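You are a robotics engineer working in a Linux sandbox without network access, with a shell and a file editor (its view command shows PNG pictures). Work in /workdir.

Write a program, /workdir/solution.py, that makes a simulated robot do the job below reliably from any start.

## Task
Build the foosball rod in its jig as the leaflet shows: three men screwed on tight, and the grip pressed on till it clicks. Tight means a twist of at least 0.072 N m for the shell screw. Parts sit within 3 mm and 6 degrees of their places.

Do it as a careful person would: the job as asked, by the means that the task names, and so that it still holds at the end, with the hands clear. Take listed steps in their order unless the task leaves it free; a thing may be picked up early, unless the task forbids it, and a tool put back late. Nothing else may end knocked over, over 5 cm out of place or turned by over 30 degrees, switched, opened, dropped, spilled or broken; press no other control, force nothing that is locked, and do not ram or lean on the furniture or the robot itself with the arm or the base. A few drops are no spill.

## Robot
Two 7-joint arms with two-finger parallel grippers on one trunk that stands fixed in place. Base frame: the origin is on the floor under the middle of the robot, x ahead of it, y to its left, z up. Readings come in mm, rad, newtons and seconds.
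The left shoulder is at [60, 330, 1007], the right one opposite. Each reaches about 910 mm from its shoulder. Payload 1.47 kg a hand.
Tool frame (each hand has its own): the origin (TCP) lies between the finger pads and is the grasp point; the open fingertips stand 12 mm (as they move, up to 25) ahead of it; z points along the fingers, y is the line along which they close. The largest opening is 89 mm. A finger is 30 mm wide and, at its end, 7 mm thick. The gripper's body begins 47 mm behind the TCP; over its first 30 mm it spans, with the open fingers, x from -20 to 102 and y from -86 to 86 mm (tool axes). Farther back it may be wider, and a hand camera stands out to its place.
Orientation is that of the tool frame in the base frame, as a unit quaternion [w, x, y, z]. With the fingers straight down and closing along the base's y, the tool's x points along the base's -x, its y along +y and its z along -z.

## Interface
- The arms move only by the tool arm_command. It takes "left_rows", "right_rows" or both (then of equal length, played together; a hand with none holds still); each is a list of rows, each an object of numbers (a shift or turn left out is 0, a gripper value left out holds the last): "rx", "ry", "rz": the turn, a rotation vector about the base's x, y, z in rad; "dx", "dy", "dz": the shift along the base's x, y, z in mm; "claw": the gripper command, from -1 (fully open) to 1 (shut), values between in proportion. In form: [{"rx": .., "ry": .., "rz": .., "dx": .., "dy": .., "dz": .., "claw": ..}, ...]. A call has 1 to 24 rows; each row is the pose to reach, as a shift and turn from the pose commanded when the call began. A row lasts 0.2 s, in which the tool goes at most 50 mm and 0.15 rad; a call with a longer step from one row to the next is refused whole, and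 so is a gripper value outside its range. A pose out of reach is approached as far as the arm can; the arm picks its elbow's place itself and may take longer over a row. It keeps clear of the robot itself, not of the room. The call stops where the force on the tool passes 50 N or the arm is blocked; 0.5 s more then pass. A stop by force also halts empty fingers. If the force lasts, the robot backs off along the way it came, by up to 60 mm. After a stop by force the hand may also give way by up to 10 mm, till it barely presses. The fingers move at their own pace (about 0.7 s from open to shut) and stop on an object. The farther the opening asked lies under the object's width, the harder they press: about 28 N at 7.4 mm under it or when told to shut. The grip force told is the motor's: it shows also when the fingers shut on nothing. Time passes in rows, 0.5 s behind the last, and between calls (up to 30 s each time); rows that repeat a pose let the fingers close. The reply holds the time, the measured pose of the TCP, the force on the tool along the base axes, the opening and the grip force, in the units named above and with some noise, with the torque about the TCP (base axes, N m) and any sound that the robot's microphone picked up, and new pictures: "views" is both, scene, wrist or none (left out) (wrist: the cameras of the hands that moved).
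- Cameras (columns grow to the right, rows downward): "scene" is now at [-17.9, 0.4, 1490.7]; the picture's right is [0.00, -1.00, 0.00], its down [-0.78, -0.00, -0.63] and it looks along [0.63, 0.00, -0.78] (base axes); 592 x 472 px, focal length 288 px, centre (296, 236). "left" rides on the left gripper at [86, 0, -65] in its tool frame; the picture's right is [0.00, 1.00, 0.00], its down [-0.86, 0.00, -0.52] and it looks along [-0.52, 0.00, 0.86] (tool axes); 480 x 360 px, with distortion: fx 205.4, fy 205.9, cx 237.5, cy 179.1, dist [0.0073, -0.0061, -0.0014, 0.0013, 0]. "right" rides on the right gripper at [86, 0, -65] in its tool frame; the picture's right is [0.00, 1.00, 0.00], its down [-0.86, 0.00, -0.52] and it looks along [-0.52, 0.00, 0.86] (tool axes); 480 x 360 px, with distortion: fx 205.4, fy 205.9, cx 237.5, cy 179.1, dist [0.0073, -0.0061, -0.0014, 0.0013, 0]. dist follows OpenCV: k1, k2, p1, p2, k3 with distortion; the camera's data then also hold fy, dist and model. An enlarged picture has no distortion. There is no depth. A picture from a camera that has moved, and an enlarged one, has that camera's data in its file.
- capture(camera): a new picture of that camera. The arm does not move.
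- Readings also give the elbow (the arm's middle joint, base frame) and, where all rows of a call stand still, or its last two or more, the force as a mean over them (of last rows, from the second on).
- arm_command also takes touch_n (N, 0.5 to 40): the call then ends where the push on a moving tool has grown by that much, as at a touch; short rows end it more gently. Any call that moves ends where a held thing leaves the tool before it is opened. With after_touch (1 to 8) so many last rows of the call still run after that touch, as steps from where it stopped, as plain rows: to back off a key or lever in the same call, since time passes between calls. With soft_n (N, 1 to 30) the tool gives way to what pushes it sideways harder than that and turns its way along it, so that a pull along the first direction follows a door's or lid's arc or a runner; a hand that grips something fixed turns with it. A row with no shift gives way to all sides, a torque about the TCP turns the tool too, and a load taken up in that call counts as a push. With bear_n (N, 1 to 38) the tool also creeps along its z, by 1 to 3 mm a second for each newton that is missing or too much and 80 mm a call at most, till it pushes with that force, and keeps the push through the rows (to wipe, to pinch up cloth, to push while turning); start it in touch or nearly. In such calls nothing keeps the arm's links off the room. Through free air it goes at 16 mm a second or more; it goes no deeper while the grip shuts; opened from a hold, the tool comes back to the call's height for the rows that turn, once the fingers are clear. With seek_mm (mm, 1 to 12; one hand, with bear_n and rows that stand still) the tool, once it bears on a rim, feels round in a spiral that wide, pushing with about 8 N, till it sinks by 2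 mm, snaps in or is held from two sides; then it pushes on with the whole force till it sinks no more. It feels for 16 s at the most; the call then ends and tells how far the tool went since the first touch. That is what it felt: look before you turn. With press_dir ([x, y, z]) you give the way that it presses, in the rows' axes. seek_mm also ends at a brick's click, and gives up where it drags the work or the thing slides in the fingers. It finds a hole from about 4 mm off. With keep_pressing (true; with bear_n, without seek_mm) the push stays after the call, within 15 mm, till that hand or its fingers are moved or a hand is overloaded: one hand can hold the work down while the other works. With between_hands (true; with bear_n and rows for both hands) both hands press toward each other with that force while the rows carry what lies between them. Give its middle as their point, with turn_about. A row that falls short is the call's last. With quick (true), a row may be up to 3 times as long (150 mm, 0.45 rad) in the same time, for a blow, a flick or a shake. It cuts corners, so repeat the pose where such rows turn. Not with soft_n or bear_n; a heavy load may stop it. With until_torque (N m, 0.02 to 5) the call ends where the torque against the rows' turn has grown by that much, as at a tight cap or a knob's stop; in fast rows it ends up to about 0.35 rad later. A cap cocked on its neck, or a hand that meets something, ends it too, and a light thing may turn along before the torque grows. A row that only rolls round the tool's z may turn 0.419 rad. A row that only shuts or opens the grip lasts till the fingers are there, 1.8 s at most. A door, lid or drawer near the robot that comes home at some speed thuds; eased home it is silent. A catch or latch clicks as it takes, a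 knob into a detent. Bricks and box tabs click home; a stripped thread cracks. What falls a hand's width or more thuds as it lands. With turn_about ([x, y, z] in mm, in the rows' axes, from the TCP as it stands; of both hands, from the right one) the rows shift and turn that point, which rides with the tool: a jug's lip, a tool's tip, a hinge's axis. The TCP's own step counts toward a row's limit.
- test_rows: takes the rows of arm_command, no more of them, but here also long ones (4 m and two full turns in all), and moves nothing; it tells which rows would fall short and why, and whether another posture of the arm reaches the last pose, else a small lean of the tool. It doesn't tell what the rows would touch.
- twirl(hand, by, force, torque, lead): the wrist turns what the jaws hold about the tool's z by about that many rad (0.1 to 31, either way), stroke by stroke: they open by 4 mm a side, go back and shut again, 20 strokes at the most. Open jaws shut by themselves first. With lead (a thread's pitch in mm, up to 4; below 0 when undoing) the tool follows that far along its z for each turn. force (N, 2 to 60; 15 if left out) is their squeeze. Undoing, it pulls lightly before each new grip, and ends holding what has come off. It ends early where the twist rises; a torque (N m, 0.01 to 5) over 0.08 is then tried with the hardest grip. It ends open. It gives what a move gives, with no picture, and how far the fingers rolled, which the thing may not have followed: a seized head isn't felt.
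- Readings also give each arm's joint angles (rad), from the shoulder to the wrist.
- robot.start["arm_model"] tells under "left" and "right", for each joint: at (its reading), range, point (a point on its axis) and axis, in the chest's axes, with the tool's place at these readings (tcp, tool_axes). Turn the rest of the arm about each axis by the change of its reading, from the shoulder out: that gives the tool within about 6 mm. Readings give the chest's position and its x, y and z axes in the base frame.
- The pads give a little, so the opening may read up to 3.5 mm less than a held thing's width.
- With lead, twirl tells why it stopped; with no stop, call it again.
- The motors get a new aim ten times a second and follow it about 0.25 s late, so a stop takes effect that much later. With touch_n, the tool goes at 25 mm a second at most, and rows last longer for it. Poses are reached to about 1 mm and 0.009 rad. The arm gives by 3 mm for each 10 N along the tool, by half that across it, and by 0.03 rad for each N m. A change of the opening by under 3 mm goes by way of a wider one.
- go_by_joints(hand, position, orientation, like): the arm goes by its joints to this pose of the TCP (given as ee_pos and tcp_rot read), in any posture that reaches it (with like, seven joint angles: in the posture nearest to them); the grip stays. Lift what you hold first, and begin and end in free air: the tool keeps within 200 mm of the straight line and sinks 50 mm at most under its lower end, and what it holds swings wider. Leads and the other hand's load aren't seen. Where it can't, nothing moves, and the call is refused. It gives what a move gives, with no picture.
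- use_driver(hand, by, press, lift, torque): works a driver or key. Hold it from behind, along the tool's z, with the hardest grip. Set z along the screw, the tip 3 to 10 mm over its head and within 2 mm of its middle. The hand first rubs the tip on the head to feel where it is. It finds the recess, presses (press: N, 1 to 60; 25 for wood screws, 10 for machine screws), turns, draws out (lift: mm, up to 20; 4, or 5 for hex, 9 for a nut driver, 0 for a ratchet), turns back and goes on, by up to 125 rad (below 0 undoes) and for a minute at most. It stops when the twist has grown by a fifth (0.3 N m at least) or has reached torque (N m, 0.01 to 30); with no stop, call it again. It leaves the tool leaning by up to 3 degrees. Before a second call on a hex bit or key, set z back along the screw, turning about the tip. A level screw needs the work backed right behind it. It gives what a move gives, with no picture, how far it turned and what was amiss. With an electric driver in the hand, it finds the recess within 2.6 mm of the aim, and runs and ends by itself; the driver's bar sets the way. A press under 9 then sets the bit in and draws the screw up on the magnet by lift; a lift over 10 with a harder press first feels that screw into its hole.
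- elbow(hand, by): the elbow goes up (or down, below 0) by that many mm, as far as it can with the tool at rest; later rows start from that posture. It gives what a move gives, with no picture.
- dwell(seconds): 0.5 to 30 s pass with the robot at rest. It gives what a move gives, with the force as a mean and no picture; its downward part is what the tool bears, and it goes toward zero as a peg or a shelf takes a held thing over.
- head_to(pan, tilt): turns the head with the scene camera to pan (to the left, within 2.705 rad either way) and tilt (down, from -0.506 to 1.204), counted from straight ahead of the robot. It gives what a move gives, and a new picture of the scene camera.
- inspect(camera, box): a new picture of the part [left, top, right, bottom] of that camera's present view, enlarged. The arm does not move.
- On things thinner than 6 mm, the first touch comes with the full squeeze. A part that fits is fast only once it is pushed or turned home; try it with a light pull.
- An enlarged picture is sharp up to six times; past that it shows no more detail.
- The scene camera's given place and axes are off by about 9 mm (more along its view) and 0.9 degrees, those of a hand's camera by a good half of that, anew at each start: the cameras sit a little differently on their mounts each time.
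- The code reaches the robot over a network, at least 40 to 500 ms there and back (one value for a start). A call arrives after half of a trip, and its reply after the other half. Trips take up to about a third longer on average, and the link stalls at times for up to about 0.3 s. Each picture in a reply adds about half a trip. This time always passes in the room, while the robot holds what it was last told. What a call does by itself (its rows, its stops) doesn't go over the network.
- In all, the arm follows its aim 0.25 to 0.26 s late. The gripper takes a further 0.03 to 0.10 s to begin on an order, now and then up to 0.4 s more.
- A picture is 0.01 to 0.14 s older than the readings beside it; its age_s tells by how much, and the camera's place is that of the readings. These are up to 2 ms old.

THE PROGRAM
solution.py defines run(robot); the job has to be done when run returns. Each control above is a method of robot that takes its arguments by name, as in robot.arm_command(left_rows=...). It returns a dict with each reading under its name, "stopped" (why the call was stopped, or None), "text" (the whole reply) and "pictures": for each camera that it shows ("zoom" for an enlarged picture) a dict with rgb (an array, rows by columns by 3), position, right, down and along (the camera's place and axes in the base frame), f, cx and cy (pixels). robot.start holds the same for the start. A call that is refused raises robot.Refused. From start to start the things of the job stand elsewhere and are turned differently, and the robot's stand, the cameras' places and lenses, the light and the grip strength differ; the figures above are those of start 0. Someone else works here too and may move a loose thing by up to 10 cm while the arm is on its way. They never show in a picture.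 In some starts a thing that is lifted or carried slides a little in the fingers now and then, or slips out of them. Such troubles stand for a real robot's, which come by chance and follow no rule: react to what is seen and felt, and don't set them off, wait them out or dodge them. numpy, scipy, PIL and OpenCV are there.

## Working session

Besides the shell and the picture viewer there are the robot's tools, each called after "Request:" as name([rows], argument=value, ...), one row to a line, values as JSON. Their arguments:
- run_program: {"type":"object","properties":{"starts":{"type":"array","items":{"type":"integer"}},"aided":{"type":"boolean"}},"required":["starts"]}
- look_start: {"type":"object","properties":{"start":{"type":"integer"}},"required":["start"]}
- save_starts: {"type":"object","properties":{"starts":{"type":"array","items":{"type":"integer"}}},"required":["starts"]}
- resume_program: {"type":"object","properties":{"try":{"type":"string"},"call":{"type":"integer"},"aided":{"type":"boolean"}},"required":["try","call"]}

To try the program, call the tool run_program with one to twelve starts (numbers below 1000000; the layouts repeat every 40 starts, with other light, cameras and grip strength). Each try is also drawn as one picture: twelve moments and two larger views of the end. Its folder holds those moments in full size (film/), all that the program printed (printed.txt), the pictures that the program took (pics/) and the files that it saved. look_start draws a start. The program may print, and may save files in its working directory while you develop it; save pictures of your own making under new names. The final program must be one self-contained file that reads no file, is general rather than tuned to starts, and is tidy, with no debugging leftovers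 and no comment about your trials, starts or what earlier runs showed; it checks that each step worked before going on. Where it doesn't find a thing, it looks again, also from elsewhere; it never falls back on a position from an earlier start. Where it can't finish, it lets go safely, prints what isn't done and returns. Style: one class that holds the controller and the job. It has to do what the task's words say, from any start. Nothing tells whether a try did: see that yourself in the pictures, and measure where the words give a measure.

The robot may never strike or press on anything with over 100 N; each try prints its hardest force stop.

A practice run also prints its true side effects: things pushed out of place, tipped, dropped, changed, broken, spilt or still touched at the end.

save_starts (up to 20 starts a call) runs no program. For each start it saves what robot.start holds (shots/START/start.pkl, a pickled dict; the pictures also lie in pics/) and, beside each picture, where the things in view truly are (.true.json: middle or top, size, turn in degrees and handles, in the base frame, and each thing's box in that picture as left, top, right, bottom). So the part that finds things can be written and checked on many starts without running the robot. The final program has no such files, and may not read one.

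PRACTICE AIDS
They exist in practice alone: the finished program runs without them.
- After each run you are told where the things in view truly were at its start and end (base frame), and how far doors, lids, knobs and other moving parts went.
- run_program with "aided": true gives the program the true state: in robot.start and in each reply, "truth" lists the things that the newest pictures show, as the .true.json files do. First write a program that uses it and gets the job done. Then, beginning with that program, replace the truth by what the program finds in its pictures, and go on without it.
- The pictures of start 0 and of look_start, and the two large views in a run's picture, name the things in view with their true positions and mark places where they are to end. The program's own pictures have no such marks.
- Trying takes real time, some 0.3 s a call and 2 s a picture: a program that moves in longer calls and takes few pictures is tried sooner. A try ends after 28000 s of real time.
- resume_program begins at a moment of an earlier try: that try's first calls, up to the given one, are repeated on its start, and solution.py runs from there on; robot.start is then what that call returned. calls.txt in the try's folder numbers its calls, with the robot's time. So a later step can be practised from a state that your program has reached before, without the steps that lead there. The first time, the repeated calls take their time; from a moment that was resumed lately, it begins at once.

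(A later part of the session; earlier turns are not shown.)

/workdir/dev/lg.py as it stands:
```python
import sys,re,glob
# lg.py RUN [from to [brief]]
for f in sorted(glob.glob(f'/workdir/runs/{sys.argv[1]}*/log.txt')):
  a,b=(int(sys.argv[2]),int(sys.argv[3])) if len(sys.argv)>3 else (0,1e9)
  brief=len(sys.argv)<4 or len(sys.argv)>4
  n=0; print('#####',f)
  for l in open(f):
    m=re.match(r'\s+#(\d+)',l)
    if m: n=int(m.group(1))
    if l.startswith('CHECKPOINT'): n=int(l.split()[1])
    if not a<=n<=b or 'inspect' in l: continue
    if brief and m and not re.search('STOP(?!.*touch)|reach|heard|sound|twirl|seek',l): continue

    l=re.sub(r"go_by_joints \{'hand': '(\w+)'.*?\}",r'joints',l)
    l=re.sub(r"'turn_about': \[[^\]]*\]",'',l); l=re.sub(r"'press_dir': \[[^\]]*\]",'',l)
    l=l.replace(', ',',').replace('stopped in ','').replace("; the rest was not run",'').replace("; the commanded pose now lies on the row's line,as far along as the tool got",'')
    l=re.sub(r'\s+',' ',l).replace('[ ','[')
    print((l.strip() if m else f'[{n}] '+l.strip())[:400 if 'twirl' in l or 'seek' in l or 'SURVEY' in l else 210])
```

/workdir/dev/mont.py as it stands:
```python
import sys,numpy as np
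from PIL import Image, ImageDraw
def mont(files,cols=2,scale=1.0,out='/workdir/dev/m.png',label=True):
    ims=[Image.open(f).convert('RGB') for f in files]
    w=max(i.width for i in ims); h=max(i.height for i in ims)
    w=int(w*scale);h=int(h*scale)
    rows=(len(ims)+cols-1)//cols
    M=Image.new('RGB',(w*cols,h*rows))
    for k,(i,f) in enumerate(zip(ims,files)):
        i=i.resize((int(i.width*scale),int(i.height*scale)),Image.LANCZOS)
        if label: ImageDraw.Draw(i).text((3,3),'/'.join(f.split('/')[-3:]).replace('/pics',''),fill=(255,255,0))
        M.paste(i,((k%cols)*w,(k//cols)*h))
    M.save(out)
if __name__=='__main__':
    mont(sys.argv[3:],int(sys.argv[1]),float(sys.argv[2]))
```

Request:
run_program(starts=[0,1,3,5,6,7,8,9], aided=true)

```text
start 0: the program ran to its end; ended at 399 s after 214 calls; force stops 0; side effects: none; picture: runs/031_start0/film.png
truly, at the start (base frame, mm): foosball man back shell middle [520.0, 106.0, 749.0], turned 156.0 degrees; foosball man front shell middle [576.0, -665.0, 746.0], turned -164.0 degrees; foosball man back shell middle [594.0, 386.0, 749.0], turned -67.0 degrees; foosball man front shell middle [548.0, -428.0, 746.0], turned -106.0 degrees; foosball man back shell middle [581.0, 294.0, 749.0], turned -87.0 degrees; foosball man front shell middle [786.0, -638.0, 746.0], turned 83.0 degrees; spare foosball rod middle [814.0, -130.0, 760.0], turned 180.0 degrees; shell screw middle [569.0, 248.0, 753.0], turned -50.0 degrees; shell screw middle [519.0, -72.0, 753.0], turned 107.0 degrees; shell screw middle [771.0, 18.0, 753.0], turned -69.0 degrees; rod grip middle [649.0, -482.0, 756.0], turned -26.0 degrees; cross screwdriver middle [547.0, -252.0, 755.0], turned 92.0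 degrees
truly, at the end (base frame, mm): foosball man back shell middle [676.0, -320.0, 768.0], turned -90.0 degrees; foosball man front shell middle [576.0, -665.0, 746.0], turned -164.0 degrees; foosball man back shell middle [676.0, -130.0, 767.0], turned -90.0 degrees; foosball man front shell middle [548.0, -428.0, 746.0], turned -106.0 degrees; foosball man back shell middle [675.0, 60.0, 767.0], turned -90.0 degrees; foosball man front shell middle [786.0, -638.0, 746.0], turned 83.0 degrees; spare foosball rod middle [814.0, -130.0, 760.0], turned 180.0 degrees; shell screw middle [569.0, 248.0, 753.0], turned -50.0 degrees; shell screw middle [519.0, -72.0, 753.0], turned 107.0 degrees; rod grip middle [649.0, -482.0, 756.0], turned -26.0 degrees
the right back shell: the back shell does not lie flat in its place
the right back shell: the back shell does not lie flat in its place
the right back shell: the back shell does not lie flat in its place
Not done: the right back shell; the rod; the right front shell; the middle front shell; the left front shell; inserting the middle screw; running down the middle screw; tightening the middle screw; inserting the left screw; running down the left screw; tightening the left screw; inserting the right screw; running down the right screw; tightening the right screw; the grip

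start 1: the program ran to its end; ended at 1523 s after 716 calls; force stops 0; side effects: none; picture: runs/031_start1/film.png
truly, at the start (base frame, mm): foosball man back shell middle [586.0, 170.0, 749.0], turned -87.0 degrees; foosball man front shell middle [650.0, -542.0, 746.0], turned -155.0 degrees; foosball man back shell middle [577.0, 257.0, 749.0], turned -89.0 degrees; foosball man front shell middle [554.0, -488.0, 746.0], turned -166.0 degrees; foosball man back shell middle [599.0, 389.0, 749.0], turned -100.0 degrees; foosball man front shell middle [712.0, -643.0, 746.0], turned -88.0 degrees; spare foosball rod middle [814.0, -130.0, 760.0], turned 180.0 degrees; shell screw middle [523.0, 46.0, 753.0], turned 38.0 degrees; shell screw middle [491.0, -288.0, 753.0], turned 4.0 degrees; shell screw middle [763.0, 228.0, 753.0], turned 118.0 degrees; rod grip middle [745.0, -459.0, 756.0], turned -6.0 degrees; cross screwdriver middle [550.0, -284.0, 755.0], turned 83.0 degrees
truly, at the end (base frame, mm): foosball man back shell middle [698.0, -130.0, 769.0], turned -88.0 degrees; foosball man front shell middle [696.0, -130.0, 779.0], turned -88.0 degrees; foosball man back shell middle [689.0, 61.0, 771.0], turned -88.0 degrees; foosball man front shell middle [706.0, -326.0, 781.0], turned -88.0 degrees; foosball man back shell middle [706.0, -326.0, 771.0], turned -87.0 degrees; foosball man front shell middle [689.0, 62.0, 781.0], turned -88.0 degrees; spare foosball rod middle [715.0, -134.0, 775.0], turned -177.0 degrees; shell screw middle [695.0, -130.0, 776.0], turned -25.0 degrees; shell screw middle [687.0, 61.0, 779.0], turned 49.0 degrees; rod grip middle [624.0, -593.0, 756.0], turned 7.0 degrees
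the left back shell: the back shell is not where it was
the grip: the grip does not go onto the rod
the grip: the grip does not go onto the rod
the grip: the grip has not clicked home
Not done: the grip

start 3: the program ran to its end; ended at 1325 s after 685 calls; force stops 0; side effects: fr driver is still touched; picture: runs/031_start3/film.png
truly, at the start (base frame, mm): foosball man back shell middle [426.0, 368.0, 749.0], turned -79.0 degrees; foosball man front shell middle [455.0, -221.0, 746.0], turned 84.0 degrees; foosball man back shell middle [439.0, 429.0, 749.0], turned -90.0 degrees; foosball man front shell middle [506.0, -308.0, 746.0], turned -86.0 degrees; foosball man back shell middle [431.0, 494.0, 749.0], turned -87.0 degrees; foosball man front shell middle [490.0, -439.0, 746.0], turned 70.0 degrees; spare foosball rod middle [664.0, 70.0, 760.0], turned 180.0 degrees; shell screw middle [471.0, 573.0, 753.0], turned 25.0 degrees; shell screw middle [396.0, -173.0, 753.0], turned -160.0 degrees; shell screw middle [382.0, 101.0, 753.0], turned -129.0 degrees; rod grip middle [736.0, -293.0, 756.0], turned -34.0 degrees; cross screwdriver middle [395.0, -46.0, 755.0], turned 86.0 degrees
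truly, at the end (base frame, mm): foosball man back shell middle [525.0, 70.0, 767.0], turned -90.0 degrees; foosball man front shell middle [525.0, 71.0, 777.0], turned -90.0 degrees; foosball man back shell middle [525.0, -120.0, 767.0], turned -90.0 degrees; foosball man front shell middle [525.0, -120.0, 777.0], turned -90.0 degrees; foosball man back shell middle [525.0, 260.0, 767.0], turned -89.0 degrees; spare foosball rod middle [542.0, 69.0, 771.0], turned 180.0 degrees; shell screw middle [524.0, 70.0, 775.0], turned -95.0 degrees; shell screw middle [524.0, 260.0, 775.0], turned 62.0 degrees; rod grip middle [736.0, -293.0, 756.0], turned -34.0 degrees; cross screwdriver middle [390.0, -54.0, 893.0], turned 102.0 degrees
tightening the right screw: a pose is out of reach
tightening the right screw: a pose is out of reach
tightening the right screw: a pose is out of reach
clearing the hands: a pose is out of reach
Not done: tightening the right screw; the grip

start 5: the program ran to its end; ended at 1436 s after 695 calls; force stops 0; side effects: none; picture: runs/031_start5/film.png
truly, at the start (base frame, mm): foosball man back shell middle [479.0, 302.0, 749.0], turned -77.0 degrees; foosball man front shell middle [467.0, -282.0, 746.0], turned -96.0 degrees; foosball man back shell middle [462.0, 377.0, 749.0], turned -85.0 degrees; foosball man front shell middle [476.0, -361.0, 746.0], turned -106.0 degrees; foosball man back shell middle [448.0, 493.0, 749.0], turned -171.0 degrees; foosball man front shell middle [598.0, -516.0, 746.0], turned -168.0 degrees; spare foosball rod middle [714.0, 20.0, 760.0], turned -180.0 degrees; shell screw middle [680.0, 323.0, 753.0], turned -31.0 degrees; shell screw middle [760.0, 53.0, 753.0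], turned -148.0 degrees; shell screw middle [390.0, 252.0, 753.0], turned 40.0 degrees; rod grip middle [604.0, -340.0, 756.0], turned -38.0 degrees; cross screwdriver middle [419.0, -63.0, 755.0], turned 86.0 degrees
truly, at the end (base frame, mm): foosball man back shell middle [576.0, -170.0, 767.0], turned -90.0 degrees; foosball man front shell middle [576.0, 20.0, 778.0], turned -90.0 degrees; foosball man back shell middle [575.0, 210.0, 770.0], turned -89.0 degrees; foosball man front shell middle [576.0, -171.0, 777.0], turned -90.0 degrees; foosball man back shell middle [576.0, 20.0, 767.0], turned -90.0 degrees; foosball man front shell middle [576.0, 210.0, 780.0], turned -90.0 degrees; spare foosball rod middle [593.0, 19.0, 771.0], turned 179.0 degrees; shell screw middle [574.0, 20.0, 775.0], turned -37.0 degrees; rod grip middle [512.0, -460.0, 756.0], turned -21.0 degrees
tightening the left screw: the screwdriver sticks in the screw
tightening the right screw: the man is not to be seen in his nest
tightening the right screw: the man is not to be seen in his nest
tightening the right screw: the man is not to be seen in his nest
Not done: tightening the right screw; the grip

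start 6: the program ran to its end; ended at 1536 s after 729 calls; force stops 0; side effects: none; picture: runs/031_start6/film.png
truly, at the start (base frame, mm): foosball man back shell middle [536.0, 265.0, 749.0], turned -78.0 degrees; foosball man front shell middle [581.0, -327.0, 746.0], turned -100.0 degrees; foosball man back shell middle [517.0, 341.0, 749.0], turned -79.0 degrees; foosball man front shell middle [521.0, -427.0, 746.0], turned -77.0 degrees; foosball man back shell middle [540.0, 484.0, 749.0], turned -67.0 degrees; foosball man front shell middle [621.0, -566.0, 746.0], turned 148.0 degrees; spare foosball rod middle [764.0, -30.0, 760.0], turned 180.0 degrees; shell screw middle [721.0, -27.0, 753.0], turned -52.0 degrees; shell screw middle [500.0, 207.0, 753.0], turned 56.0 degrees; shell screw middle [485.0, 15.0, 753.0], turned 60.0 degrees; rod grip middle [673.0, -430.0, 756.0], turned -42.0 degrees; cross screwdriver middle [512.0, -173.0, 755.0], turned 88.0 degrees
truly, at the end (base frame, mm): foosball man back shell middle [698.0, -215.0, 768.0], turned -84.0 degrees; foosball man front shell middle [700.0, -215.0, 778.0], turned -85.0 degrees; foosball man back shell middle [680.0, -24.0, 770.0], turned -84.0 degrees; foosball man front shell middle [681.0, -24.0, 780.0], turned -84.0 degrees; foosball man back shell middle [663.0, 159.0, 772.0], turned -85.0 degrees; foosball man front shell middle [665.0, 159.0, 783.0], turned -85.0 degrees; spare foosball rod middle [698.0, -28.0, 771.0], turned -177.0 degrees; shell screw middle [698.0, -216.0, 776.0], turned -84.0 degrees; shell screw middle [679.0, -24.0, 778.0], turned -4.0 degrees; shell screw middle [663.0, 159.0, 780.0], turned 29.0 degrees; rod grip middle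 [643.0, -451.0, 756.0], turned 150.0 degrees
the grip: the grip does not go onto the rod
the grip: the grip does not go onto the rod
the grip: the grip has not clicked home
Not done: the grip

start 7: the program ran to its end; ended at 208 s after 162 calls; force stops 0; side effects: none; picture: runs/031_start7/film.png
truly, at the start (base frame, mm): foosball man back shell middle [577.0, 336.0, 749.0], turned 117.0 degrees; foosball man front shell middle [538.0, -307.0, 746.0], turned 153.0 degrees; foosball man back shell middle [592.0, 430.0, 749.0], turned -86.0 degrees; foosball man front shell middle [628.0, -480.0, 746.0], turned -86.0 degrees; foosball man back shell middle [569.0, 549.0, 749.0], turned -54.0 degrees; foosball man front shell middle [648.0, -328.0, 746.0], turned 147.0 degrees; spare foosball rod middle [814.0, 20.0, 760.0], turned 180.0 degrees; shell screw middle [498.0, 448.0, 753.0], turned -153.0 degrees; shell screw middle [515.0, 238.0, 753.0], turned -63.0 degrees; shell screw middle [529.0, 45.0, 753.0], turned 141.0 degrees; rod grip middle [757.0, -363.0, 756.0], turned -24.0 degrees; cross screwdriver middle [523.0, -122.0, 755.0], turned 91.0 degrees
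truly, at the end (base frame, mm): foosball man back shell middle [577.0, 336.0, 749.0], turned 117.0 degrees; foosball man front shell middle [538.0, -307.0, 746.0], turned 153.0 degrees; foosball man back shell middle [676.0, 210.0, 767.0], turned -90.0 degrees; foosball man front shell middle [628.0, -480.0, 746.0], turned -86.0 degrees; foosball man back shell middle [676.0, 19.0, 769.0], turned -90.0 degrees; foosball man front shell middle [648.0, -328.0, 746.0], turned 147.0 degrees; spare foosball rod middle [814.0, 20.0, 760.0], turned 180.0 degrees; shell screw middle [498.0, 448.0, 753.0], turned -153.0 degrees; shell screw middle [515.0, 238.0, 753.0], turned -63.0 degrees; shell screw middle [529.0, 45.0, 753.0], turned 141.0 degrees; rod grip middle [757.0, -363.0, 756.0], turned -24.0 degrees
the middle back shell: the back shell does not lie flat in its place
the middle back shell: the back shell does not lie flat in its place
the middle back shell: the back shell does not lie flat in its place
Not done: the middle back shell; the right back shell; the rod; the right front shell; the middle front shell; the left front shell; inserting the middle screw; running down the middle screw; tightening the middle screw; inserting the left screw; running down the left screw; tightening the left screw; inserting the right screw; running down the right screw; tightening the right screw; the grip

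start 8: the program ran to its end; ended at 230 s after 137 calls; force stops 0; side effects: none; picture: runs/031_start8/film.png
truly, at the start (base frame, mm): foosball man back shell middle [558.0, 194.0, 749.0], turned -57.0 degrees; foosball man front shell middle [505.0, -579.0, 746.0], turned -18.0 degrees; foosball man back shell middle [530.0, 282.0, 749.0], turned -92.0 degrees; foosball man front shell middle [536.0, -371.0, 746.0], turned -98.0 degrees; foosball man back shell middle [542.0, 405.0, 749.0], turned -74.0 degrees; foosball man front shell middle [612.0, -479.0, 746.0], turned 33.0 degrees; spare foosball rod middle [764.0, -80.0, 760.0], turned -180.0 degrees; shell screw middle [464.0, 31.0, 753.0], turned 2.0 degrees; shell screw middle [525.0, 79.0, 753.0], turned 13.0 degrees; shell screw middle [479.0, 242.0, 753.0], turned -56.0 degrees; rod grip middle [708.0, -412.0, 756.0], turned -21.0 degrees; cross screwdriver middle [490.0, -221.0, 755.0], turned 86.0 degrees
truly, at the end (base frame, mm): foosball man back shell middle [558.0, 194.0, 749.0], turned -57.0 degrees; foosball man front shell middle [505.0, -579.0, 746.0], turned -18.0 degrees; foosball man back shell middle [619.0, 111.0, 771.0], turned -90.0 degrees; foosball man front shell middle [536.0, -371.0, 746.0], turned -98.0 degrees; foosball man back shell middle [542.0, 408.0, 749.0], turned -75.0 degrees; foosball man front shell middle [612.0, -479.0, 746.0], turned 33.0 degrees; spare foosball rod middle [764.0, -80.0, 760.0], turned -180.0 degrees; shell screw middle [464.0, 31.0, 753.0], turned 2.0 degrees; shell screw middle [525.0, 79.0, 753.0], turned 13.0 degrees; shell screw middle [479.0, 242.0, 753.0], turned -56.0 degrees; rod grip middle [708.0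, -412.0, 756.0], turned -21.0 degrees
the left back shell: the back shell does not lie flat in its place
the left back shell: a pose is out of reach
the left back shell: a pose is out of reach
Not done: the left back shell; the middle back shell; the right back shell; the rod; the right front shell; the middle front shell; the left front shell; inserting the middle screw; running down the middle screw; tightening the middle screw; inserting the left screw; running down the left screw; tightening the left screw; inserting the right screw; running down the right screw; tightening the right screw; the grip

start 9: the program ran to its end; ended at 2003 s after 1026 calls; force stops 0; side effects: none; picture: runs/031_start9/film.png
truly, at the start (base frame, mm): foosball man back shell middle [492.0, 207.0, 749.0], turned -112.0 degrees; foosball man front shell middle [471.0, -372.0, 747.0], turned -111.0 degrees; foosball man back shell middle [468.0, 299.0, 749.0], turned -78.0 degrees; foosball man front shell middle [468.0, -481.0, 746.0], turned -107.0 degrees; foosball man back shell middle [538.0, 420.0, 749.0], turned 105.0 degrees; foosball man front shell middle [549.0, -643.0, 746.0], turned -127.0 degrees; spare foosball rod middle [714.0, -80.0, 760.0], turned 180.0 degrees; shell screw middle [412.0, 102.0, 753.0], turned -39.0 degrees; shell screw middle [754.0, 141.0, 753.0], turned 104.0 degrees; shell screw middle [480.0, -14.0, 753.0], turned 36.0 degrees; rod grip middle [603.0, -493.0, 756.0], turned -21.0 degrees; cross screwdriver middle [434.0, -132.0, 755.0], turned 92.0 degrees
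truly, at the end (base frame, mm): foosball man back shell middle [575.0, -80.0, 767.0], turned -90.0 degrees; foosball man front shell middle [575.0, 110.0, 777.0], turned -89.0 degrees; foosball man back shell middle [575.0, 110.0, 767.0], turned -90.0 degrees; foosball man front shell middle [575.0, -270.0, 777.0], turned -90.0 degrees; foosball man back shell middle [576.0, -270.0, 767.0], turned -90.0 degrees; foosball man front shell middle [575.0, -81.0, 777.0], turned -90.0 degrees; spare foosball rod middle [593.0, -80.0, 771.0], turned -180.0 degrees; shell screw middle [574.0, -80.0, 775.0], turned 14.0 degrees; shell screw middle [574.0, -270.0, 775.0], turned 27.0 degrees; shell screw middle [574.0, 110.0, 775.0], turned -50.0 degrees; rod grip middle [594.0, -525.0, 771.0], turned 178.0 degrees
tightening the left screw: the screwdriver sticks in the screw
The rod is built.
```

```bash
cd /workdir; for s in 0 7 8; do python3 dev/lg.py 031_start$s 50 900 b | cut -c1-230; done
```

```text
##### /workdir/runs/031_start0/log.txt
[53] SURVEY [('driver',-147,-159,0.93),('back',-176,232,1.0),('back',-94,517,0.99),('back',-107,423,0.97),('front',-141,-299,0.97),('front',-116,-541,0.95),('grip',-44,-352,0.8),('front',90,-511,0.75),('screw',-124,378,0.79),('scr
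[53] CHECKPOINT 53 == the left back shell (real 67 s)
[53] PICK back left 0.1 at [-107. 423. -10.] to [0. 190. 12.]
[56] FIT back 0.98 moved [-0.12 0.33 0.09] [0 -1 0] in jig [-95. 424.4 -5.5]
[68] FIT back 0.97 moved [0.5 0.11 0.19] [0 -14 -1] in jig [1.3 126.1 43.1]
[75] SLID short 0.65 [-0.64 189.67 13.05]
[78] FIT back 0.95 moved [-0.63 -0.09 0.21] [-1 -23 2] in jig [-0.6 189.9 12.6]
[78] CHECKPOINT 78 == the middle back shell (real 107 s)
[78] PICK back left 0.5 at [-94. 517. -10.] to [-58. 78. 12.]
[82] FIT back 0.99 moved [0.42 0.66 0.03] [0 -1 3] in jig [-82.8 522.1 -5.6]
[96] PICK back right 0.3 at [-58. 90. 8.] to [0. 0. 12.]
[101] FIT back 1.00 moved [-0.82 0.13 -0.25] [0 -1 -2] in jig [-57.9 78.8 12.1]
[111] FIT back 0.99 moved [1.71 0.39 -0.42] [1 -6 1] in jig [3.6 -65.1 41.6]
[115] SLID short -0.3 [1.09 0.06 12.09]
[118] FIT back 0.97 moved [0.37 0.39 0.08] [5 -19 -2] in jig [0.4 0.4 12.5]
[118] CHECKPOINT 118 == the right back shell (real 196 s)
[118] PICK back right 0.8 at [-176. 232. -10.] to [-58. -112. 12.]
[122] FIT back 0.99 moved [-1.11 1.01 0.13] [0 -1 0] in jig [-179.2 221.1 -5.4]
[135] PICK back right 0.3 at [-58. -100. 8.] to [-0. -190. 12.]
[139] FIT back 1.00 moved [-1. -0.13 -0.28] [0 -1 0] in jig [-58.1 -111. 12.1]
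[147] FIT back 0.94 moved [1.39 0.22 0.89] [1 -11 0] in jig [2.7 -124.7 42.1]
#152 t272 {'bear_n': 8,'seek_mm': 3,} rx2 [683.3,-319.3,790.7] F[-1.7,-6.5,9.9] T[-0.07,0.1,0.08] w32.0 g28.0 the right tool went since the first touch: [-8.1,-0.6,-0.3]
[152] SLID short 4.28 [-6.56 -189.78 16.69]
[155] FIT back 0.97 moved [-7.32 3.56 3.91] [9 -23 -11] in jig [-7.3 -186.4 16.3]
[155] TROUBLE the right back shell: the back shell does not lie flat in its place
[160] SURVEY [('driver',-146,-160,0.93),('front',-116,-541,0.95),('back',-16,-188,0.95),('front',-141,-299,0.95),('front',90,-511,0.76),('grip',-44,-352,0.74),('screw',-124,378,0.78),('screw',-174,58,0.78),('screw',80,148,0.75)] 7
[160] PICK back right 1.2 at [-16. -188. 8.] to [-0. -190. 12.]
[163] FIT back 0.72 moved [-5.95 2.05 0.24] [0 0 10] in jig [-9.1 -186.4 12.6]
[173] FIT back 0.97 moved [0.91 -0.38 3.44] [1 -2 -2] in jig [0.2 -123.7 43.8]
#181 t331 {'bear_n': 8,'seek_mm': 3,} rx2 [686.9,-315.9,787.3] F[-1.0,0.4,10.2] T[0.08,0.28,-0.02] w31.8 g27.4 the right tool went since the first touch: [-5.2,2.5,0.2]
[181] SLID short 3.88 [-3. -186.84 16.31]
[184] FIT back 1.00 moved [-2.63 4.26 3.86] [5 -17 29] in jig [-2.6 -185.7 16.3]
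[184] TROUBLE the right back shell: the back shell does not lie flat in its place
[189] SURVEY [('driver',-147,-159,0.92),('front',-141,-299,0.95),('front',-116,-541,0.94),('back',-11,-188,0.94),('front',90,-511,0.8),('grip',-44,-352,0.76),('screw',-124,378,0.79),('screw',-174,58,0.78),('screw',80,148,0.74)] 75
[189] PICK back right 1.2 at [-11. -188. 8.] to [-0. -190. 12.]
[192] FIT back 0.82 moved [-5.73 2.5 0.3 ] [0 0 9] in jig [-4.3 -185.3 12.7]
[201] FIT back 0.97 moved [1.15 -0.15 2.34] [0 5 1] in jig [1.5 -124.9 44.4]
#209 t390 {'bear_n': 8,'seek_mm': 3,} rx2 [690.5,-320.2,786.9] F[-1.3,1.3,7.4] T[-0.11,-0.09,0.04] w31.9 g27.6 the right tool went since the first touch: [-1.0,-1.5,-0.2]
[209] SLID short 2.37 [0.57 -191. 14.81]
[212] FIT back 0.97 moved [0.43 -0.64 2.01] [7 -89 -5] in jig [0.4 -190.6 14.4]
[212] TROUBLE the right back shell: the back shell does not lie flat in its place
[214] TROUBLE Not done: the right back shell; the rod; the right front shell; the middle front shell; the left front shell; inserting the middle screw; running down the middle screw; tightening the middle screw
##### /workdir/runs/031_start7/log.txt
[54] CAL [692.8 20.03 758.21] -0.0019 [-2.56 7.04 -0.11 -5.33 -1.36 5.32]
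[58] SURVEY [('driver',-172,-180,0.77),('back',-121,314,1.0),('back',-120,530,1.0),('back',-96,409,1.0),('front',-157,-332,0.93),('front',-47,-353,0.93),('front',-60,-502,0.86),('grip',65,-385,0.81),('screw',-194,428,0.76),('screw
[58] CHECKPOINT 58 == the left back shell (real 86 s)
[58] PICK back left 0.0 at [-96. 409. -10.] to [0. 190. 12.]
[61] FIT back 0.98 moved [-0.46 1.2 -0. ] [0 -1 4] in jig [-84.6 410.9 -5.6]
[71] FIT back 1.00 moved [-0.11 0.11 -0.05] [0 -10 2] in jig [0. 125.9 41.9]
#78 t105 {'bear_n': 8,'seek_mm': 3,} lx2 [691.0,210.2,788.4] F[0.4,-0.6,1.2] T[0.04,0.01,-0.03] w32.0 g27.7 STOP:row 2 (left hand): it sank and bears again,or is held from two sides; the commanded pose is now the measured one the 
[78] SLID short 0.36 [-0.3 190.35 12.76]
[81] FIT back 0.95 moved [-0.35 0.46 -0.21] [-4 -20 2] in jig [-0.4 190.5 12.2]
[81] CHECKPOINT 81 == the middle back shell (real 117 s)
[81] PICK back left 0.5 at [-120. 530. -10.] to [0. -0. 12.]
[85] FIT back 0.98 moved [0.28 1.91 0.07] [0 -1 7] in jig [-110.8 539.1 -5.5]
[97] FIT back 0.96 moved [-0.81 -0.06 -0.26] [-1 0 1] in jig [0.1 65. 40.1]
#104 t144 {'bear_n': 8,'seek_mm': 3,} lx2 [680.5,8.7,793.1] F[1.3,-0.6,6.0] T[-0.02,-0.12,-0.03] w31.9 g27.7 the left tool went since the first touch: [-7.8,-10.2,-0.1]
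[104] SLID short 3.58 [-7.84 -11.42 16.01]
[107] FIT back 0.00 moved [0.21 -3.14 0.12] [-109 -23 -2] in jig [0.2 -3.1 12.5]
[107] TROUBLE the middle back shell: the back shell does not lie flat in its place
[112] SURVEY [('driver',-172,-180,0.74),('back',-121,314,1.0),('front',-157,-332,0.93),('front',-47,-353,0.93),('front',-60,-502,0.85),('grip',65,-385,0.8),('back',-18,-10,0.65),('screw',-178,219,0.79),('screw',-164,25,0.73),('scr
[112] PICK back left 1.6 at [-18. -10. 8.] to [0. -0. 12.]
[115] FIT back 0.75 moved [-2.92 0.43 0.27] [0 1 14] in jig [-8.2 -9.2 12.7]
[124] FIT back 0.67 moved [0. 0.53 0.34] [0 1 -2] in jig [-1. 65.2 43. ]
[129] SLID short 0.23 [-0.67 -0.98 12.64]
[132] FIT back 0.96 moved [0.18 -0.59 1.7 ] [-132 -18 -10] in jig [0.2 -0.6 14.1]
[132] TROUBLE the middle back shell: the back shell does not lie flat in its place
[137] SURVEY [('driver',-172,-180,0.76),('back',-121,314,0.99),('front',-157,-332,0.94),('front',-47,-353,0.93),('front',-60,-502,0.89),('grip',65,-385,0.79),('back',-10,-1,0.77),('screw',-178,219,0.77),('screw',-164,25,0.74),('sc
[137] PICK back left 1.6 at [-10. -1. 8.] to [0. -0. 12.]
[140] FIT back 0.79 moved [-2.91 0.61 0.07] [0 0 13] in jig [-0.4 -0.6 12.5]
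[148] FIT back 0.81 moved [-0.12 0.09 0.34] [-1 -9 -1] in jig [-1.3 64.1 42.8]
[157] SLID short 0.57 [-0.49 -0.99 12.98]
[160] FIT back 0.97 moved [0.12 -0.23 1.68] [-133 -15 -5] in jig [0.1 -0.2 14.1]
[160] TROUBLE the middle back shell: the back shell does not lie flat in its place
[162] TROUBLE Not done: the middle back shell; the right back shell; the rod; the right front shell; the middle front shell; the left front shell; inserting the middle screw; running down the middle screw; tigh
##### /workdir/runs/031_start8/log.txt
[50] CAL [642.92 -80.12 757.99] -0.0025 [0.34 -1.08 1.37 -0.28 -8.84 2.2 ]
[55] SURVEY [('driver',-158,-178,0.75),('back',-108,361,1.0),('grip',65,-332,1.0),('back',-97,486,0.99),('back',-81,276,0.99),('front',-102,-292,0.97),('front',-136,-496,0.95),('front',-33,-396,0.95),('screw',-118,159,0.75),('scre
[55] CHECKPOINT 55 == the left back shell (real 93 s)
[55] PICK back left 0.1 at [-108. 361. -10.] to [0. 190. 12.]
[58] FIT back 0.99 moved [-1.09 0.43 -0.23] [0 -2 3] in jig [-96.2 361. -5.8]
[66] FIT back 1.00 moved [-0.24 0.47 0.29] [1 4 1] in jig [1. 126.3 42. ]
#73 t126 {'bear_n': 8,'seek_mm': 3,} lx2 [634.1,113.8,791.9] F[0.2,-1.8,8.7] T[0.07,0.24,0.06] w32.0 g23.8 the left tool went since the first touch: [-7.8,4.8,0.0]
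[73] SLID short 3.96 [-7.2 194.39 16.36]
[76] FIT back 0.99 moved [-7.03 4.2 3.49] [4 -22 12] in jig [-7. 194.2 15.9]
[76] TROUBLE the left back shell: the back shell does not lie flat in its place
[81] SURVEY [('driver',-158,-178,0.74),('grip',65,-332,1.0),('back',-15,194,0.99),('back',-97,486,0.99),('back',-81,276,0.97),('front',-102,-292,0.97),('front',-33,-396,0.97),('front',-136,-496,0.95),('screw',-118,159,0.76),('scre
[81] PICK back left 0.1 at [-97. 486. -10.] to [0. 190. 12.]
[84] FIT back 1.00 moved [-0.74 1.29 -0.15] [0 -2 4] in jig [-85.9 490.3 -5.7]
[96] FIT back 0.98 moved [-0.58 0.13 -0.8 ] [1 5 0] in jig [-0.9 125.2 42.3]
[100] TROUBLE the left back shell: a pose is out of reach
[112] SURVEY [('driver',-158,-178,0.76),('grip',65,-332,1.0),('back',-20,195,0.99),('back',-81,276,0.99),('back',-97,488,0.98),('front',-102,-292,0.97),('front',-33,-396,0.96),('front',-136,-496,0.95),('screw',-118,159,0.76),('scr
[112] PICK back left 0.1 at [-97. 488. -10.] to [0. 190. 12.]
[115] FIT back 0.99 moved [-1.17 1. -0.23] [0 -2 3] in jig [-86.2 491.7 -5.8]
[125] FIT back 1.00 moved [-0.17 -0.14 -0.43] [0 -4 1] in jig [-0.3 125.7 42.5]
#129 t214 lx2 [645.6,107.8,799.9] F[-0.3,-0.1,1.6] T[0.05,0.04,0.0] w32.1 g23.8 STOP:row 2 (left hand): the arm was blocked (hand on something outside); the commanded pose is now the measured one stops so far: 
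[129] TROUBLE the left back shell: a pose is out of reach
[137] TROUBLE Not done: the left back shell; the middle back shell; the right back shell; the rod; the right front shell; the middle front shell; the left front shell; inserting the middle screw; running down t
```

```bash
cd /workdir; f() { python3 dev/lg.py $1 $2 $3 | sed -E 's/ q\[[^]]*\]//' | cut -c1-200; }; f 031_start0 145 155; f 031_start7 96 107; f 031_start8 65 76;  f 031_start7 123 132; python3 dev/mont.py 4 0.78 runs/031_start0/fit_{0147,0155,0212}.jpg runs/031_start7/fit_{0081,0107,0132}.jpg runs/031_start8/fit_{0066,0076}.jpg
```

```text
##### /workdir/runs/031_start0/log.txt
#145 t250 rx3 [634.8,-238.6,812.4] F[0.3,-0.1,-0.2] T[0.02,-0.05,-0.03] w32.0 g27.5
#146 t254 rx14 [692.5,-254.2,816.1] F[-0.7,-0.4,-0.5] T[-0.04,0.0,-0.05] w32.0 g28.0
[147] FIT back 0.94 moved [1.39 0.22 0.89] [1 -11 0] in jig [2.7 -124.7 42.1]
#148 t256 rx2 [688.2,-319.7,818.1] F[-0.4,0.2,0.0] T[-0.04,-0.01,0.0] w32.0 g27.8
#149 t258 rx3 [691.1,-320.2,792.7] F[1.1,-1.3,-1.0] T[0.04,-0.04,-0.03] w32.0 g27.6
#150 t259 rx2 [690.0,-319.1,791.7] F[0.4,-0.4,0.1] T[0.02,-0.01,0.01] w32.0 g27.9
#151 t260 {'touch_n': 2.5} rx6 [690.4,-319.1,791.4] F[-0.3,0.0,0.7] T[-0.01,-0.03,-0.03] w32.0 g27.6 STOP:row 3 (right hand): touch
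#152 t272 {'bear_n': 8,'seek_mm': 3,} rx2 [683.3,-319.3,790.7] F[-1.7,-6.5,9.9] T[-0.07,0.1,0.08] w32.0 g28.0 the right tool went since the first touch: [-8.1,-0.6,-0.3]
[152] SLID short 4.28 [-6.56 -189.78 16.69]
#153 t274 rx1 [683.3,-319.2,790.9] F[-0.4,0.1,-0.6] T[-0.03,-0.03,-0.01] w40.2 g0.0
#154 t276 rx5 [680.9,-312.5,828.2] F[0.4,0.7,-0.1] T[-0.02,-0.03,-0.02] w40.2 g0.1
[155] FIT back 0.97 moved [-7.32 3.56 3.91] [9 -23 -11] in jig [-7.3 -186.4 16.3]
[155] TROUBLE the right back shell: the back shell does not lie flat in its place
##### /workdir/runs/031_start7/log.txt
#96 t127 lx3 [688.8,85.1,817.2] F[0.0,-0.5,-1.1] T[0.0,0.01,0.01] w31.9 g28.1
[97] FIT back 0.96 moved [-0.81 -0.06 -0.26] [-1 0 1] in jig [0.1 65. 40.1]
#98 t128 lx2 [689.3,20.6,821.9] F[0.0,-0.4,0.4] T[0.02,0.0,-0.01] w31.9 g27.4
#99 t129 lx3 [688.9,18.0,794.2] F[-0.1,-0.4,0.1] T[0.03,0.02,0.03] w31.9 g28.2
#100 t130 lx2 [689.0,19.1,795.1] F[0.0,0.2,-0.5] T[-0.03,0.02,-0.01] w31.9 g27.7
#101 t131 lx2 [688.9,19.0,794.9] F[-0.5,0.4,-0.6] T[-0.02,-0.06,-0.01] w31.9 g27.2
#102 t132 lx2 [688.8,20.1,795.9] F[0.0,0.2,-0.4] T[-0.03,0.01,-0.04] w31.9 g28.3
#103 t134 {'touch_n': 2.5} lx6 [688.3,19.2,793.4] F[0.2,0.0,1.4] T[0.0,-0.02,0.01] w31.9 g27.6 STOP:row 4 (left hand): touch
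#104 t144 {'bear_n': 8,'seek_mm': 3,} lx2 [680.5,8.7,793.1] F[1.3,-0.6,6.0] T[-0.02,-0.12,-0.03] w31.9 g27.7 the left tool went since the first touch: [-7.8,-10.2,-0.1]
[104] SLID short 3.58 [-7.84 -11.42 16.01]
#105 t145 lx1 [680.1,8.7,793.0] F[0.3,0.1,0.4] T[0.0,0.0,0.03] w40.3 g0.0
#106 t146 lx5 [678.1,12.0,831.1] F[-0.2,0.3,0.4] T[-0.05,0.01,0.0] w40.3 g0.1
[107] FIT back 0.00 moved [0.21 -3.14 0.12] [-109 -23 -2] in jig [0.2 -3.1 12.5]
[107] TROUBLE the middle back shell: the back shell does not lie flat in its place
##### /workdir/runs/031_start8/log.txt
#65 t110 lx8 [642.2,45.7,817.5] F[-0.7,-0.7,-1.0] T[0.0,-0.02,0.01] w32.0 g23.5
[66] FIT back 1.00 moved [-0.24 0.47 0.29] [1 4 1] in jig [1. 126.3 42. ]
#67 t112 lx2 [643.2,109.2,818.8] F[-0.5,-0.7,0.0] T[0.04,0.0,0.02] w32.0 g23.4
#68 t114 lx3 [640.4,109.4,795.0] F[-0.4,0.1,-0.3] T[0.04,0.01,-0.02] w32.0 g23.5
#69 t115 lx2 [640.6,109.6,793.9] F[0.7,0.5,0.0] T[-0.02,0.03,-0.05] w32.0 g23.8
#70 t117 lx2 [641.7,109.7,793.9] F[-0.7,-0.1,-0.4] T[-0.03,-0.02,0.03] w32.0 g24.2
#71 t118 lx2 [641.3,109.4,793.9] F[0.0,0.0,-0.5] T[0.0,0.0,-0.04] w32.0 g24.2
#72 t120 {'touch_n': 2.5} lx6 [641.6,109.0,791.9] F[-0.3,-0.3,0.6] T[0.0,0.0,-0.02] w32.0 g24.0 STOP:row 4 (left hand): touch
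#73 t126 {'bear_n': 8,'seek_mm': 3,} lx2 [634.1,113.8,791.9] F[0.2,-1.8,8.7] T[0.07,0.24,0.06] w32.0 g23.8 the left tool went since the first touch: [-7.8,4.8,0.0]
[73] SLID short 3.96 [-7.2 194.39 16.36]
#74 t128 lx1 [633.9,113.9,791.9] F[0.8,0.6,0.4] T[-0.03,0.01,-0.04] w40.4 g0.1
#75 t130 lx5 [632.6,116.7,832.0] F[-0.1,0.4,-0.3] T[-0.01,-0.01,-0.01] w40.4 g0.1
[76] FIT back 0.99 moved [-7.03 4.2 3.49] [4 -22 12] in jig [-7. 194.2 15.9]
[76] TROUBLE the left back shell: the back shell does not lie flat in its place
##### /workdir/runs/031_start7/log.txt
#123 t165 lx3 [687.6,84.7,819.3] F[0.5,-0.7,-0.4] T[0.0,0.01,-0.02] w33.6 g28.0
[124] FIT back 0.67 moved [0. 0.53 0.34] [0 1 -2] in jig [-1. 65.2 43. ]
#125 t166 lx2 [690.3,19.0,818.1] F[0.2,-0.6,0.3] T[0.0,0.02,0.01] w33.6 g27.8
#126 t167 lx3 [689.9,21.7,794.3] F[0.6,-0.6,-0.2] T[-0.02,0.01,0.01] w33.6 g28.1
#127 t168 lx2 [687.8,19.6,794.0] F[0.4,0.0,0.1] T[-0.04,0.03,0.0] w33.6 g27.7
#128 t170 lx2 [688.6,19.5,795.1] F[-0.1,0.9,-0.4] T[0.01,0.01,-0.03] w33.6 g27.6
#129 t171 {'touch_n': 2.5} lx6 [687.9,18.5,789.0] F[0.4,-0.5,1.2] T[0.04,-0.05,0.02] w33.6 g28.0
[129] SLID short 0.23 [-0.67 -0.98 12.64]
#130 t172 lx1 [687.5,18.8,788.4] F[-0.8,0.4,0.1] T[0.05,0.01,0.0] w41.6 g0.2
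#131 t174 lx5 [687.2,18.4,833.5] F[0.2,-0.1,-0.4] T[0.05,-0.01,-0.02] w41.6 g0.0
[132] FIT back 0.96 moved [0.18 -0.59 1.7 ] [-132 -18 -10] in jig [0.2 -0.6 14.1]
[132] TROUBLE the middle back shell: the back shell does not lie flat in its place
```

View /workdir/dev/m.png

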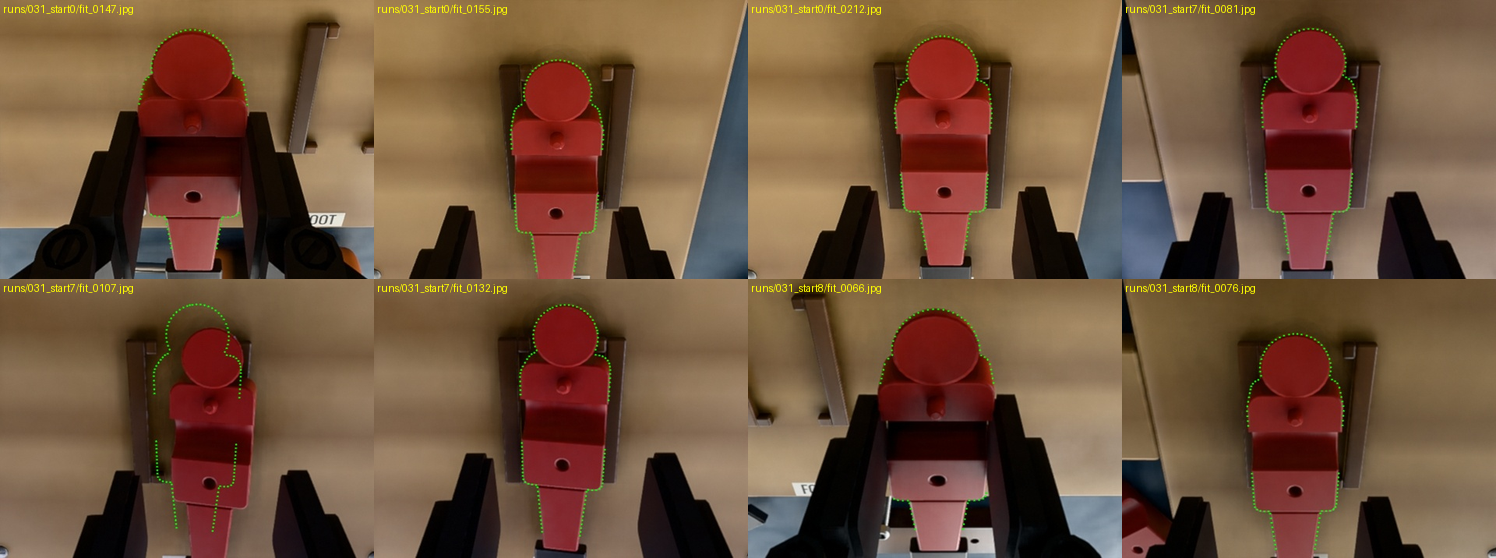

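```bash
cd /workdir; for r in runs/028_start2 runs/028_start4 runs/031_start*; do echo "== $r"; awk '/CHECKPOINT/{step=$5" "$6" "$7} /seek_mm/{match($0,/first touch: \[[^]]*\]/); sk=substr($0,RSTART+13,RLENGTH-13) (($0~/STOP/)?"S":"")} /^SLID/{ $1="";$2=""; print step, $0, sk; sk=""}' $r/log.txt | sed -E 's/ +/ /g; s/(inserting )?the //; s/ shell//' | tr '\n' ';' ; echo; done
```

```text
== runs/028_start2
left back -0.09 [ -0.1 189.25 12.31] ;middle back 0.26 [ 0.11 0.37 12.65] ;right back 0.21 [ -0.55 -189.61 12.62] ;right front 0.89 [ -1.53 -188.75 13.8 ] [-2.8, 2.0, 0.1]S;middle front 0.87 [ 0.05 0.79 13.36] ;left front 0.71 [ 0.24 189.53 13.2 ] ;middle screw -1.75 [-18.71 2.39 11.77] ;
== runs/028_start4
left back -0.55 [ 0.19 189.91 11.86] [-0.1, -0.4, 0.1]S;middle back -0.5 [ 0.29 0.03 11.89] ;right back -0.54 [ -0.04 -189.81 11.86] ;right front 0.75 [ -0.09 -190.04 13.19] ;middle front 0.95 [ 0.1 0.39 13.33] ;left front 0.39 [ 0.11 191. 12.75] ;
== runs/031_start0
left back 0.65 [ -0.64 189.67 13.05] ;middle back -0.3 [ 1.09 0.06 12.09] ;right back 4.28 [ -6.56 -189.78 16.69] [-8.1, -0.6, -0.3];right back 3.88 [ -3. -186.84 16.31] [-5.2, 2.5, 0.2];right back 2.37 [ 0.57 -191. 14.81] [-1.0, -1.5, -0.2];
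== runs/031_start1
left back 0.59 [ 0.1 189.9 12.99] ;middle back -0.58 [ 0.06 0.38 11.86] ;right back 0.67 [ 0.04 -190.3 13.07] ;right front 1.0 [ 0.02 -190.57 13.35] ;middle front 0.64 [ 0.13 -0.23 13.13] ;left front 0.8 [ 0.86 190.24 13.11] ;middle screw -1.0 [-19.23 0.05 12.51] ;left screw -1.41 [-19.08 190.29 12.1 ] ;right screw -1.9 [ -19.4 -189.74 11.62] ;grip (real 2138 11.38 [ -0.19 -505.17 12.07] [1.0, 0.3, -0.8];grip (real 2138 11.47 [ -0.71 -505.15 12.65] [1.0, 0.0, -0.7];grip (real 2138 -1.36 [ -0.53 -492.26 12.41] ;
== runs/031_start3
left back -0.55 [ -0.18 189.53 11.85] ;middle back -0.13 [-0.64 0.17 12.27] [-0.9, 0.8, -3.8]S;right back -0.47 [ -1.73 -189.82 11.96] [-3.0, 1.2, -4.1]S;right front 1.01 [ 0.67 -189.59 13.46] ;middle front 0.47 [ 0.28 0.76 12.89] ;left front 0.28 [ 0.7 189.88 12.72] ;middle screw -2.15 [-18.5 0.35 11.34] ;left screw -0.71 [-19.36 190.89 12.78] ;right screw -1.75 [ -19.45 -189.56 11.75] ;
== runs/031_start5
left back -0.18 [ -1.94 189.92 12.27] [-3.7, 0.2, -3.6]S;middle back -0.39 [-0.18 -0.07 12.01] ;right back -0.66 [ 0.11 -189.23 11.82] ;right front 1.09 [ -0.21 -189.99 13.57] ;middle front 1.3 [-0.1 0.2 13.69] ;left front 0.59 [ 0.2 189.58 13.14] ;middle screw -2.4 [-19.71 0.51 11.1 ] ;left screw -1.54 [-19.14 189.56 11.96] ;right screw -1.4 [ -18.57 -190.19 12.11] ;
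== runs/031_start6
left back -0.55 [ -0.42 190.33 11.85] [-1.6, 0.3, -3.9]S;middle back -0.61 [-2.01 0.5 11.79] [-2.8, 1.5, -4.0]S;right back -0.3 [ -0.35 -190.05 12.09] [-1.5, -1.0, -3.9]S;right front 1.86 [ 0.13 -190.01 14.16] ;middle front 1.69 [ 0.29 0.75 14.11] ;left front 0.76 [ 0.6 189.18 13.26] ;middle screw -2.39 [-18.84 1. 11.11] ;left screw -2.59 [-19.25 189.55 10.92] ;right screw -1.42 [ -20.15 -189.55 12.1 ] ;grip (real 1934 12.34 [ 1.6 -506.04 12.2 ] [2.1, 0.0, -0.6];grip (real 1934 12.05 [ -0.83 -505.66 9.24] [0.1, 0.0, -2.7];grip (real 1934 -2.28 [ -0.03 -491.29 12.67] ;
== runs/031_start7
left back 0.36 [ -0.3 190.35 12.76] [-0.6, -0.4, -3.8]S;middle back 3.58 [ -7.84 -11.42 16.01] [-7.8, -10.2, -0.1];middle back 0.23 [-0.67 -0.98 12.64] ;middle back 0.57 [-0.49 -0.99 12.98] ;
== runs/031_start8
left back 3.96 [ -7.2 194.39 16.36] [-7.8, 4.8, 0.0];
== runs/031_start9
left back -0.27 [ 0.45 190.45 12.15] ;middle back -0.64 [-0.06 0.16 11.84] ;right back -0.05 [ -0.98 -190.89 12.38] [-2.6, -0.8, -3.9]S;right front 1.15 [ -2.29 -192.63 13.9 ] [-2.9, -2.3, -3.0]S;middle front 1.4 [-1.76 -2.44 13.99] [-2.4, -3.4, -3.1]S;left front 1.71 [ -1.51 187.2 14.53] [-2.6, -4.0, -3.1]S;middle screw -1.16 [-20.06 -0.66 12.33] ;left screw -0.25 [-19.21 188.51 13.25] ;right screw 0.73 [ -19.94 -190.68 14.21] ;grip (real 2984 -1.97 [ -0.21 -491.65 12.64] ;
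```

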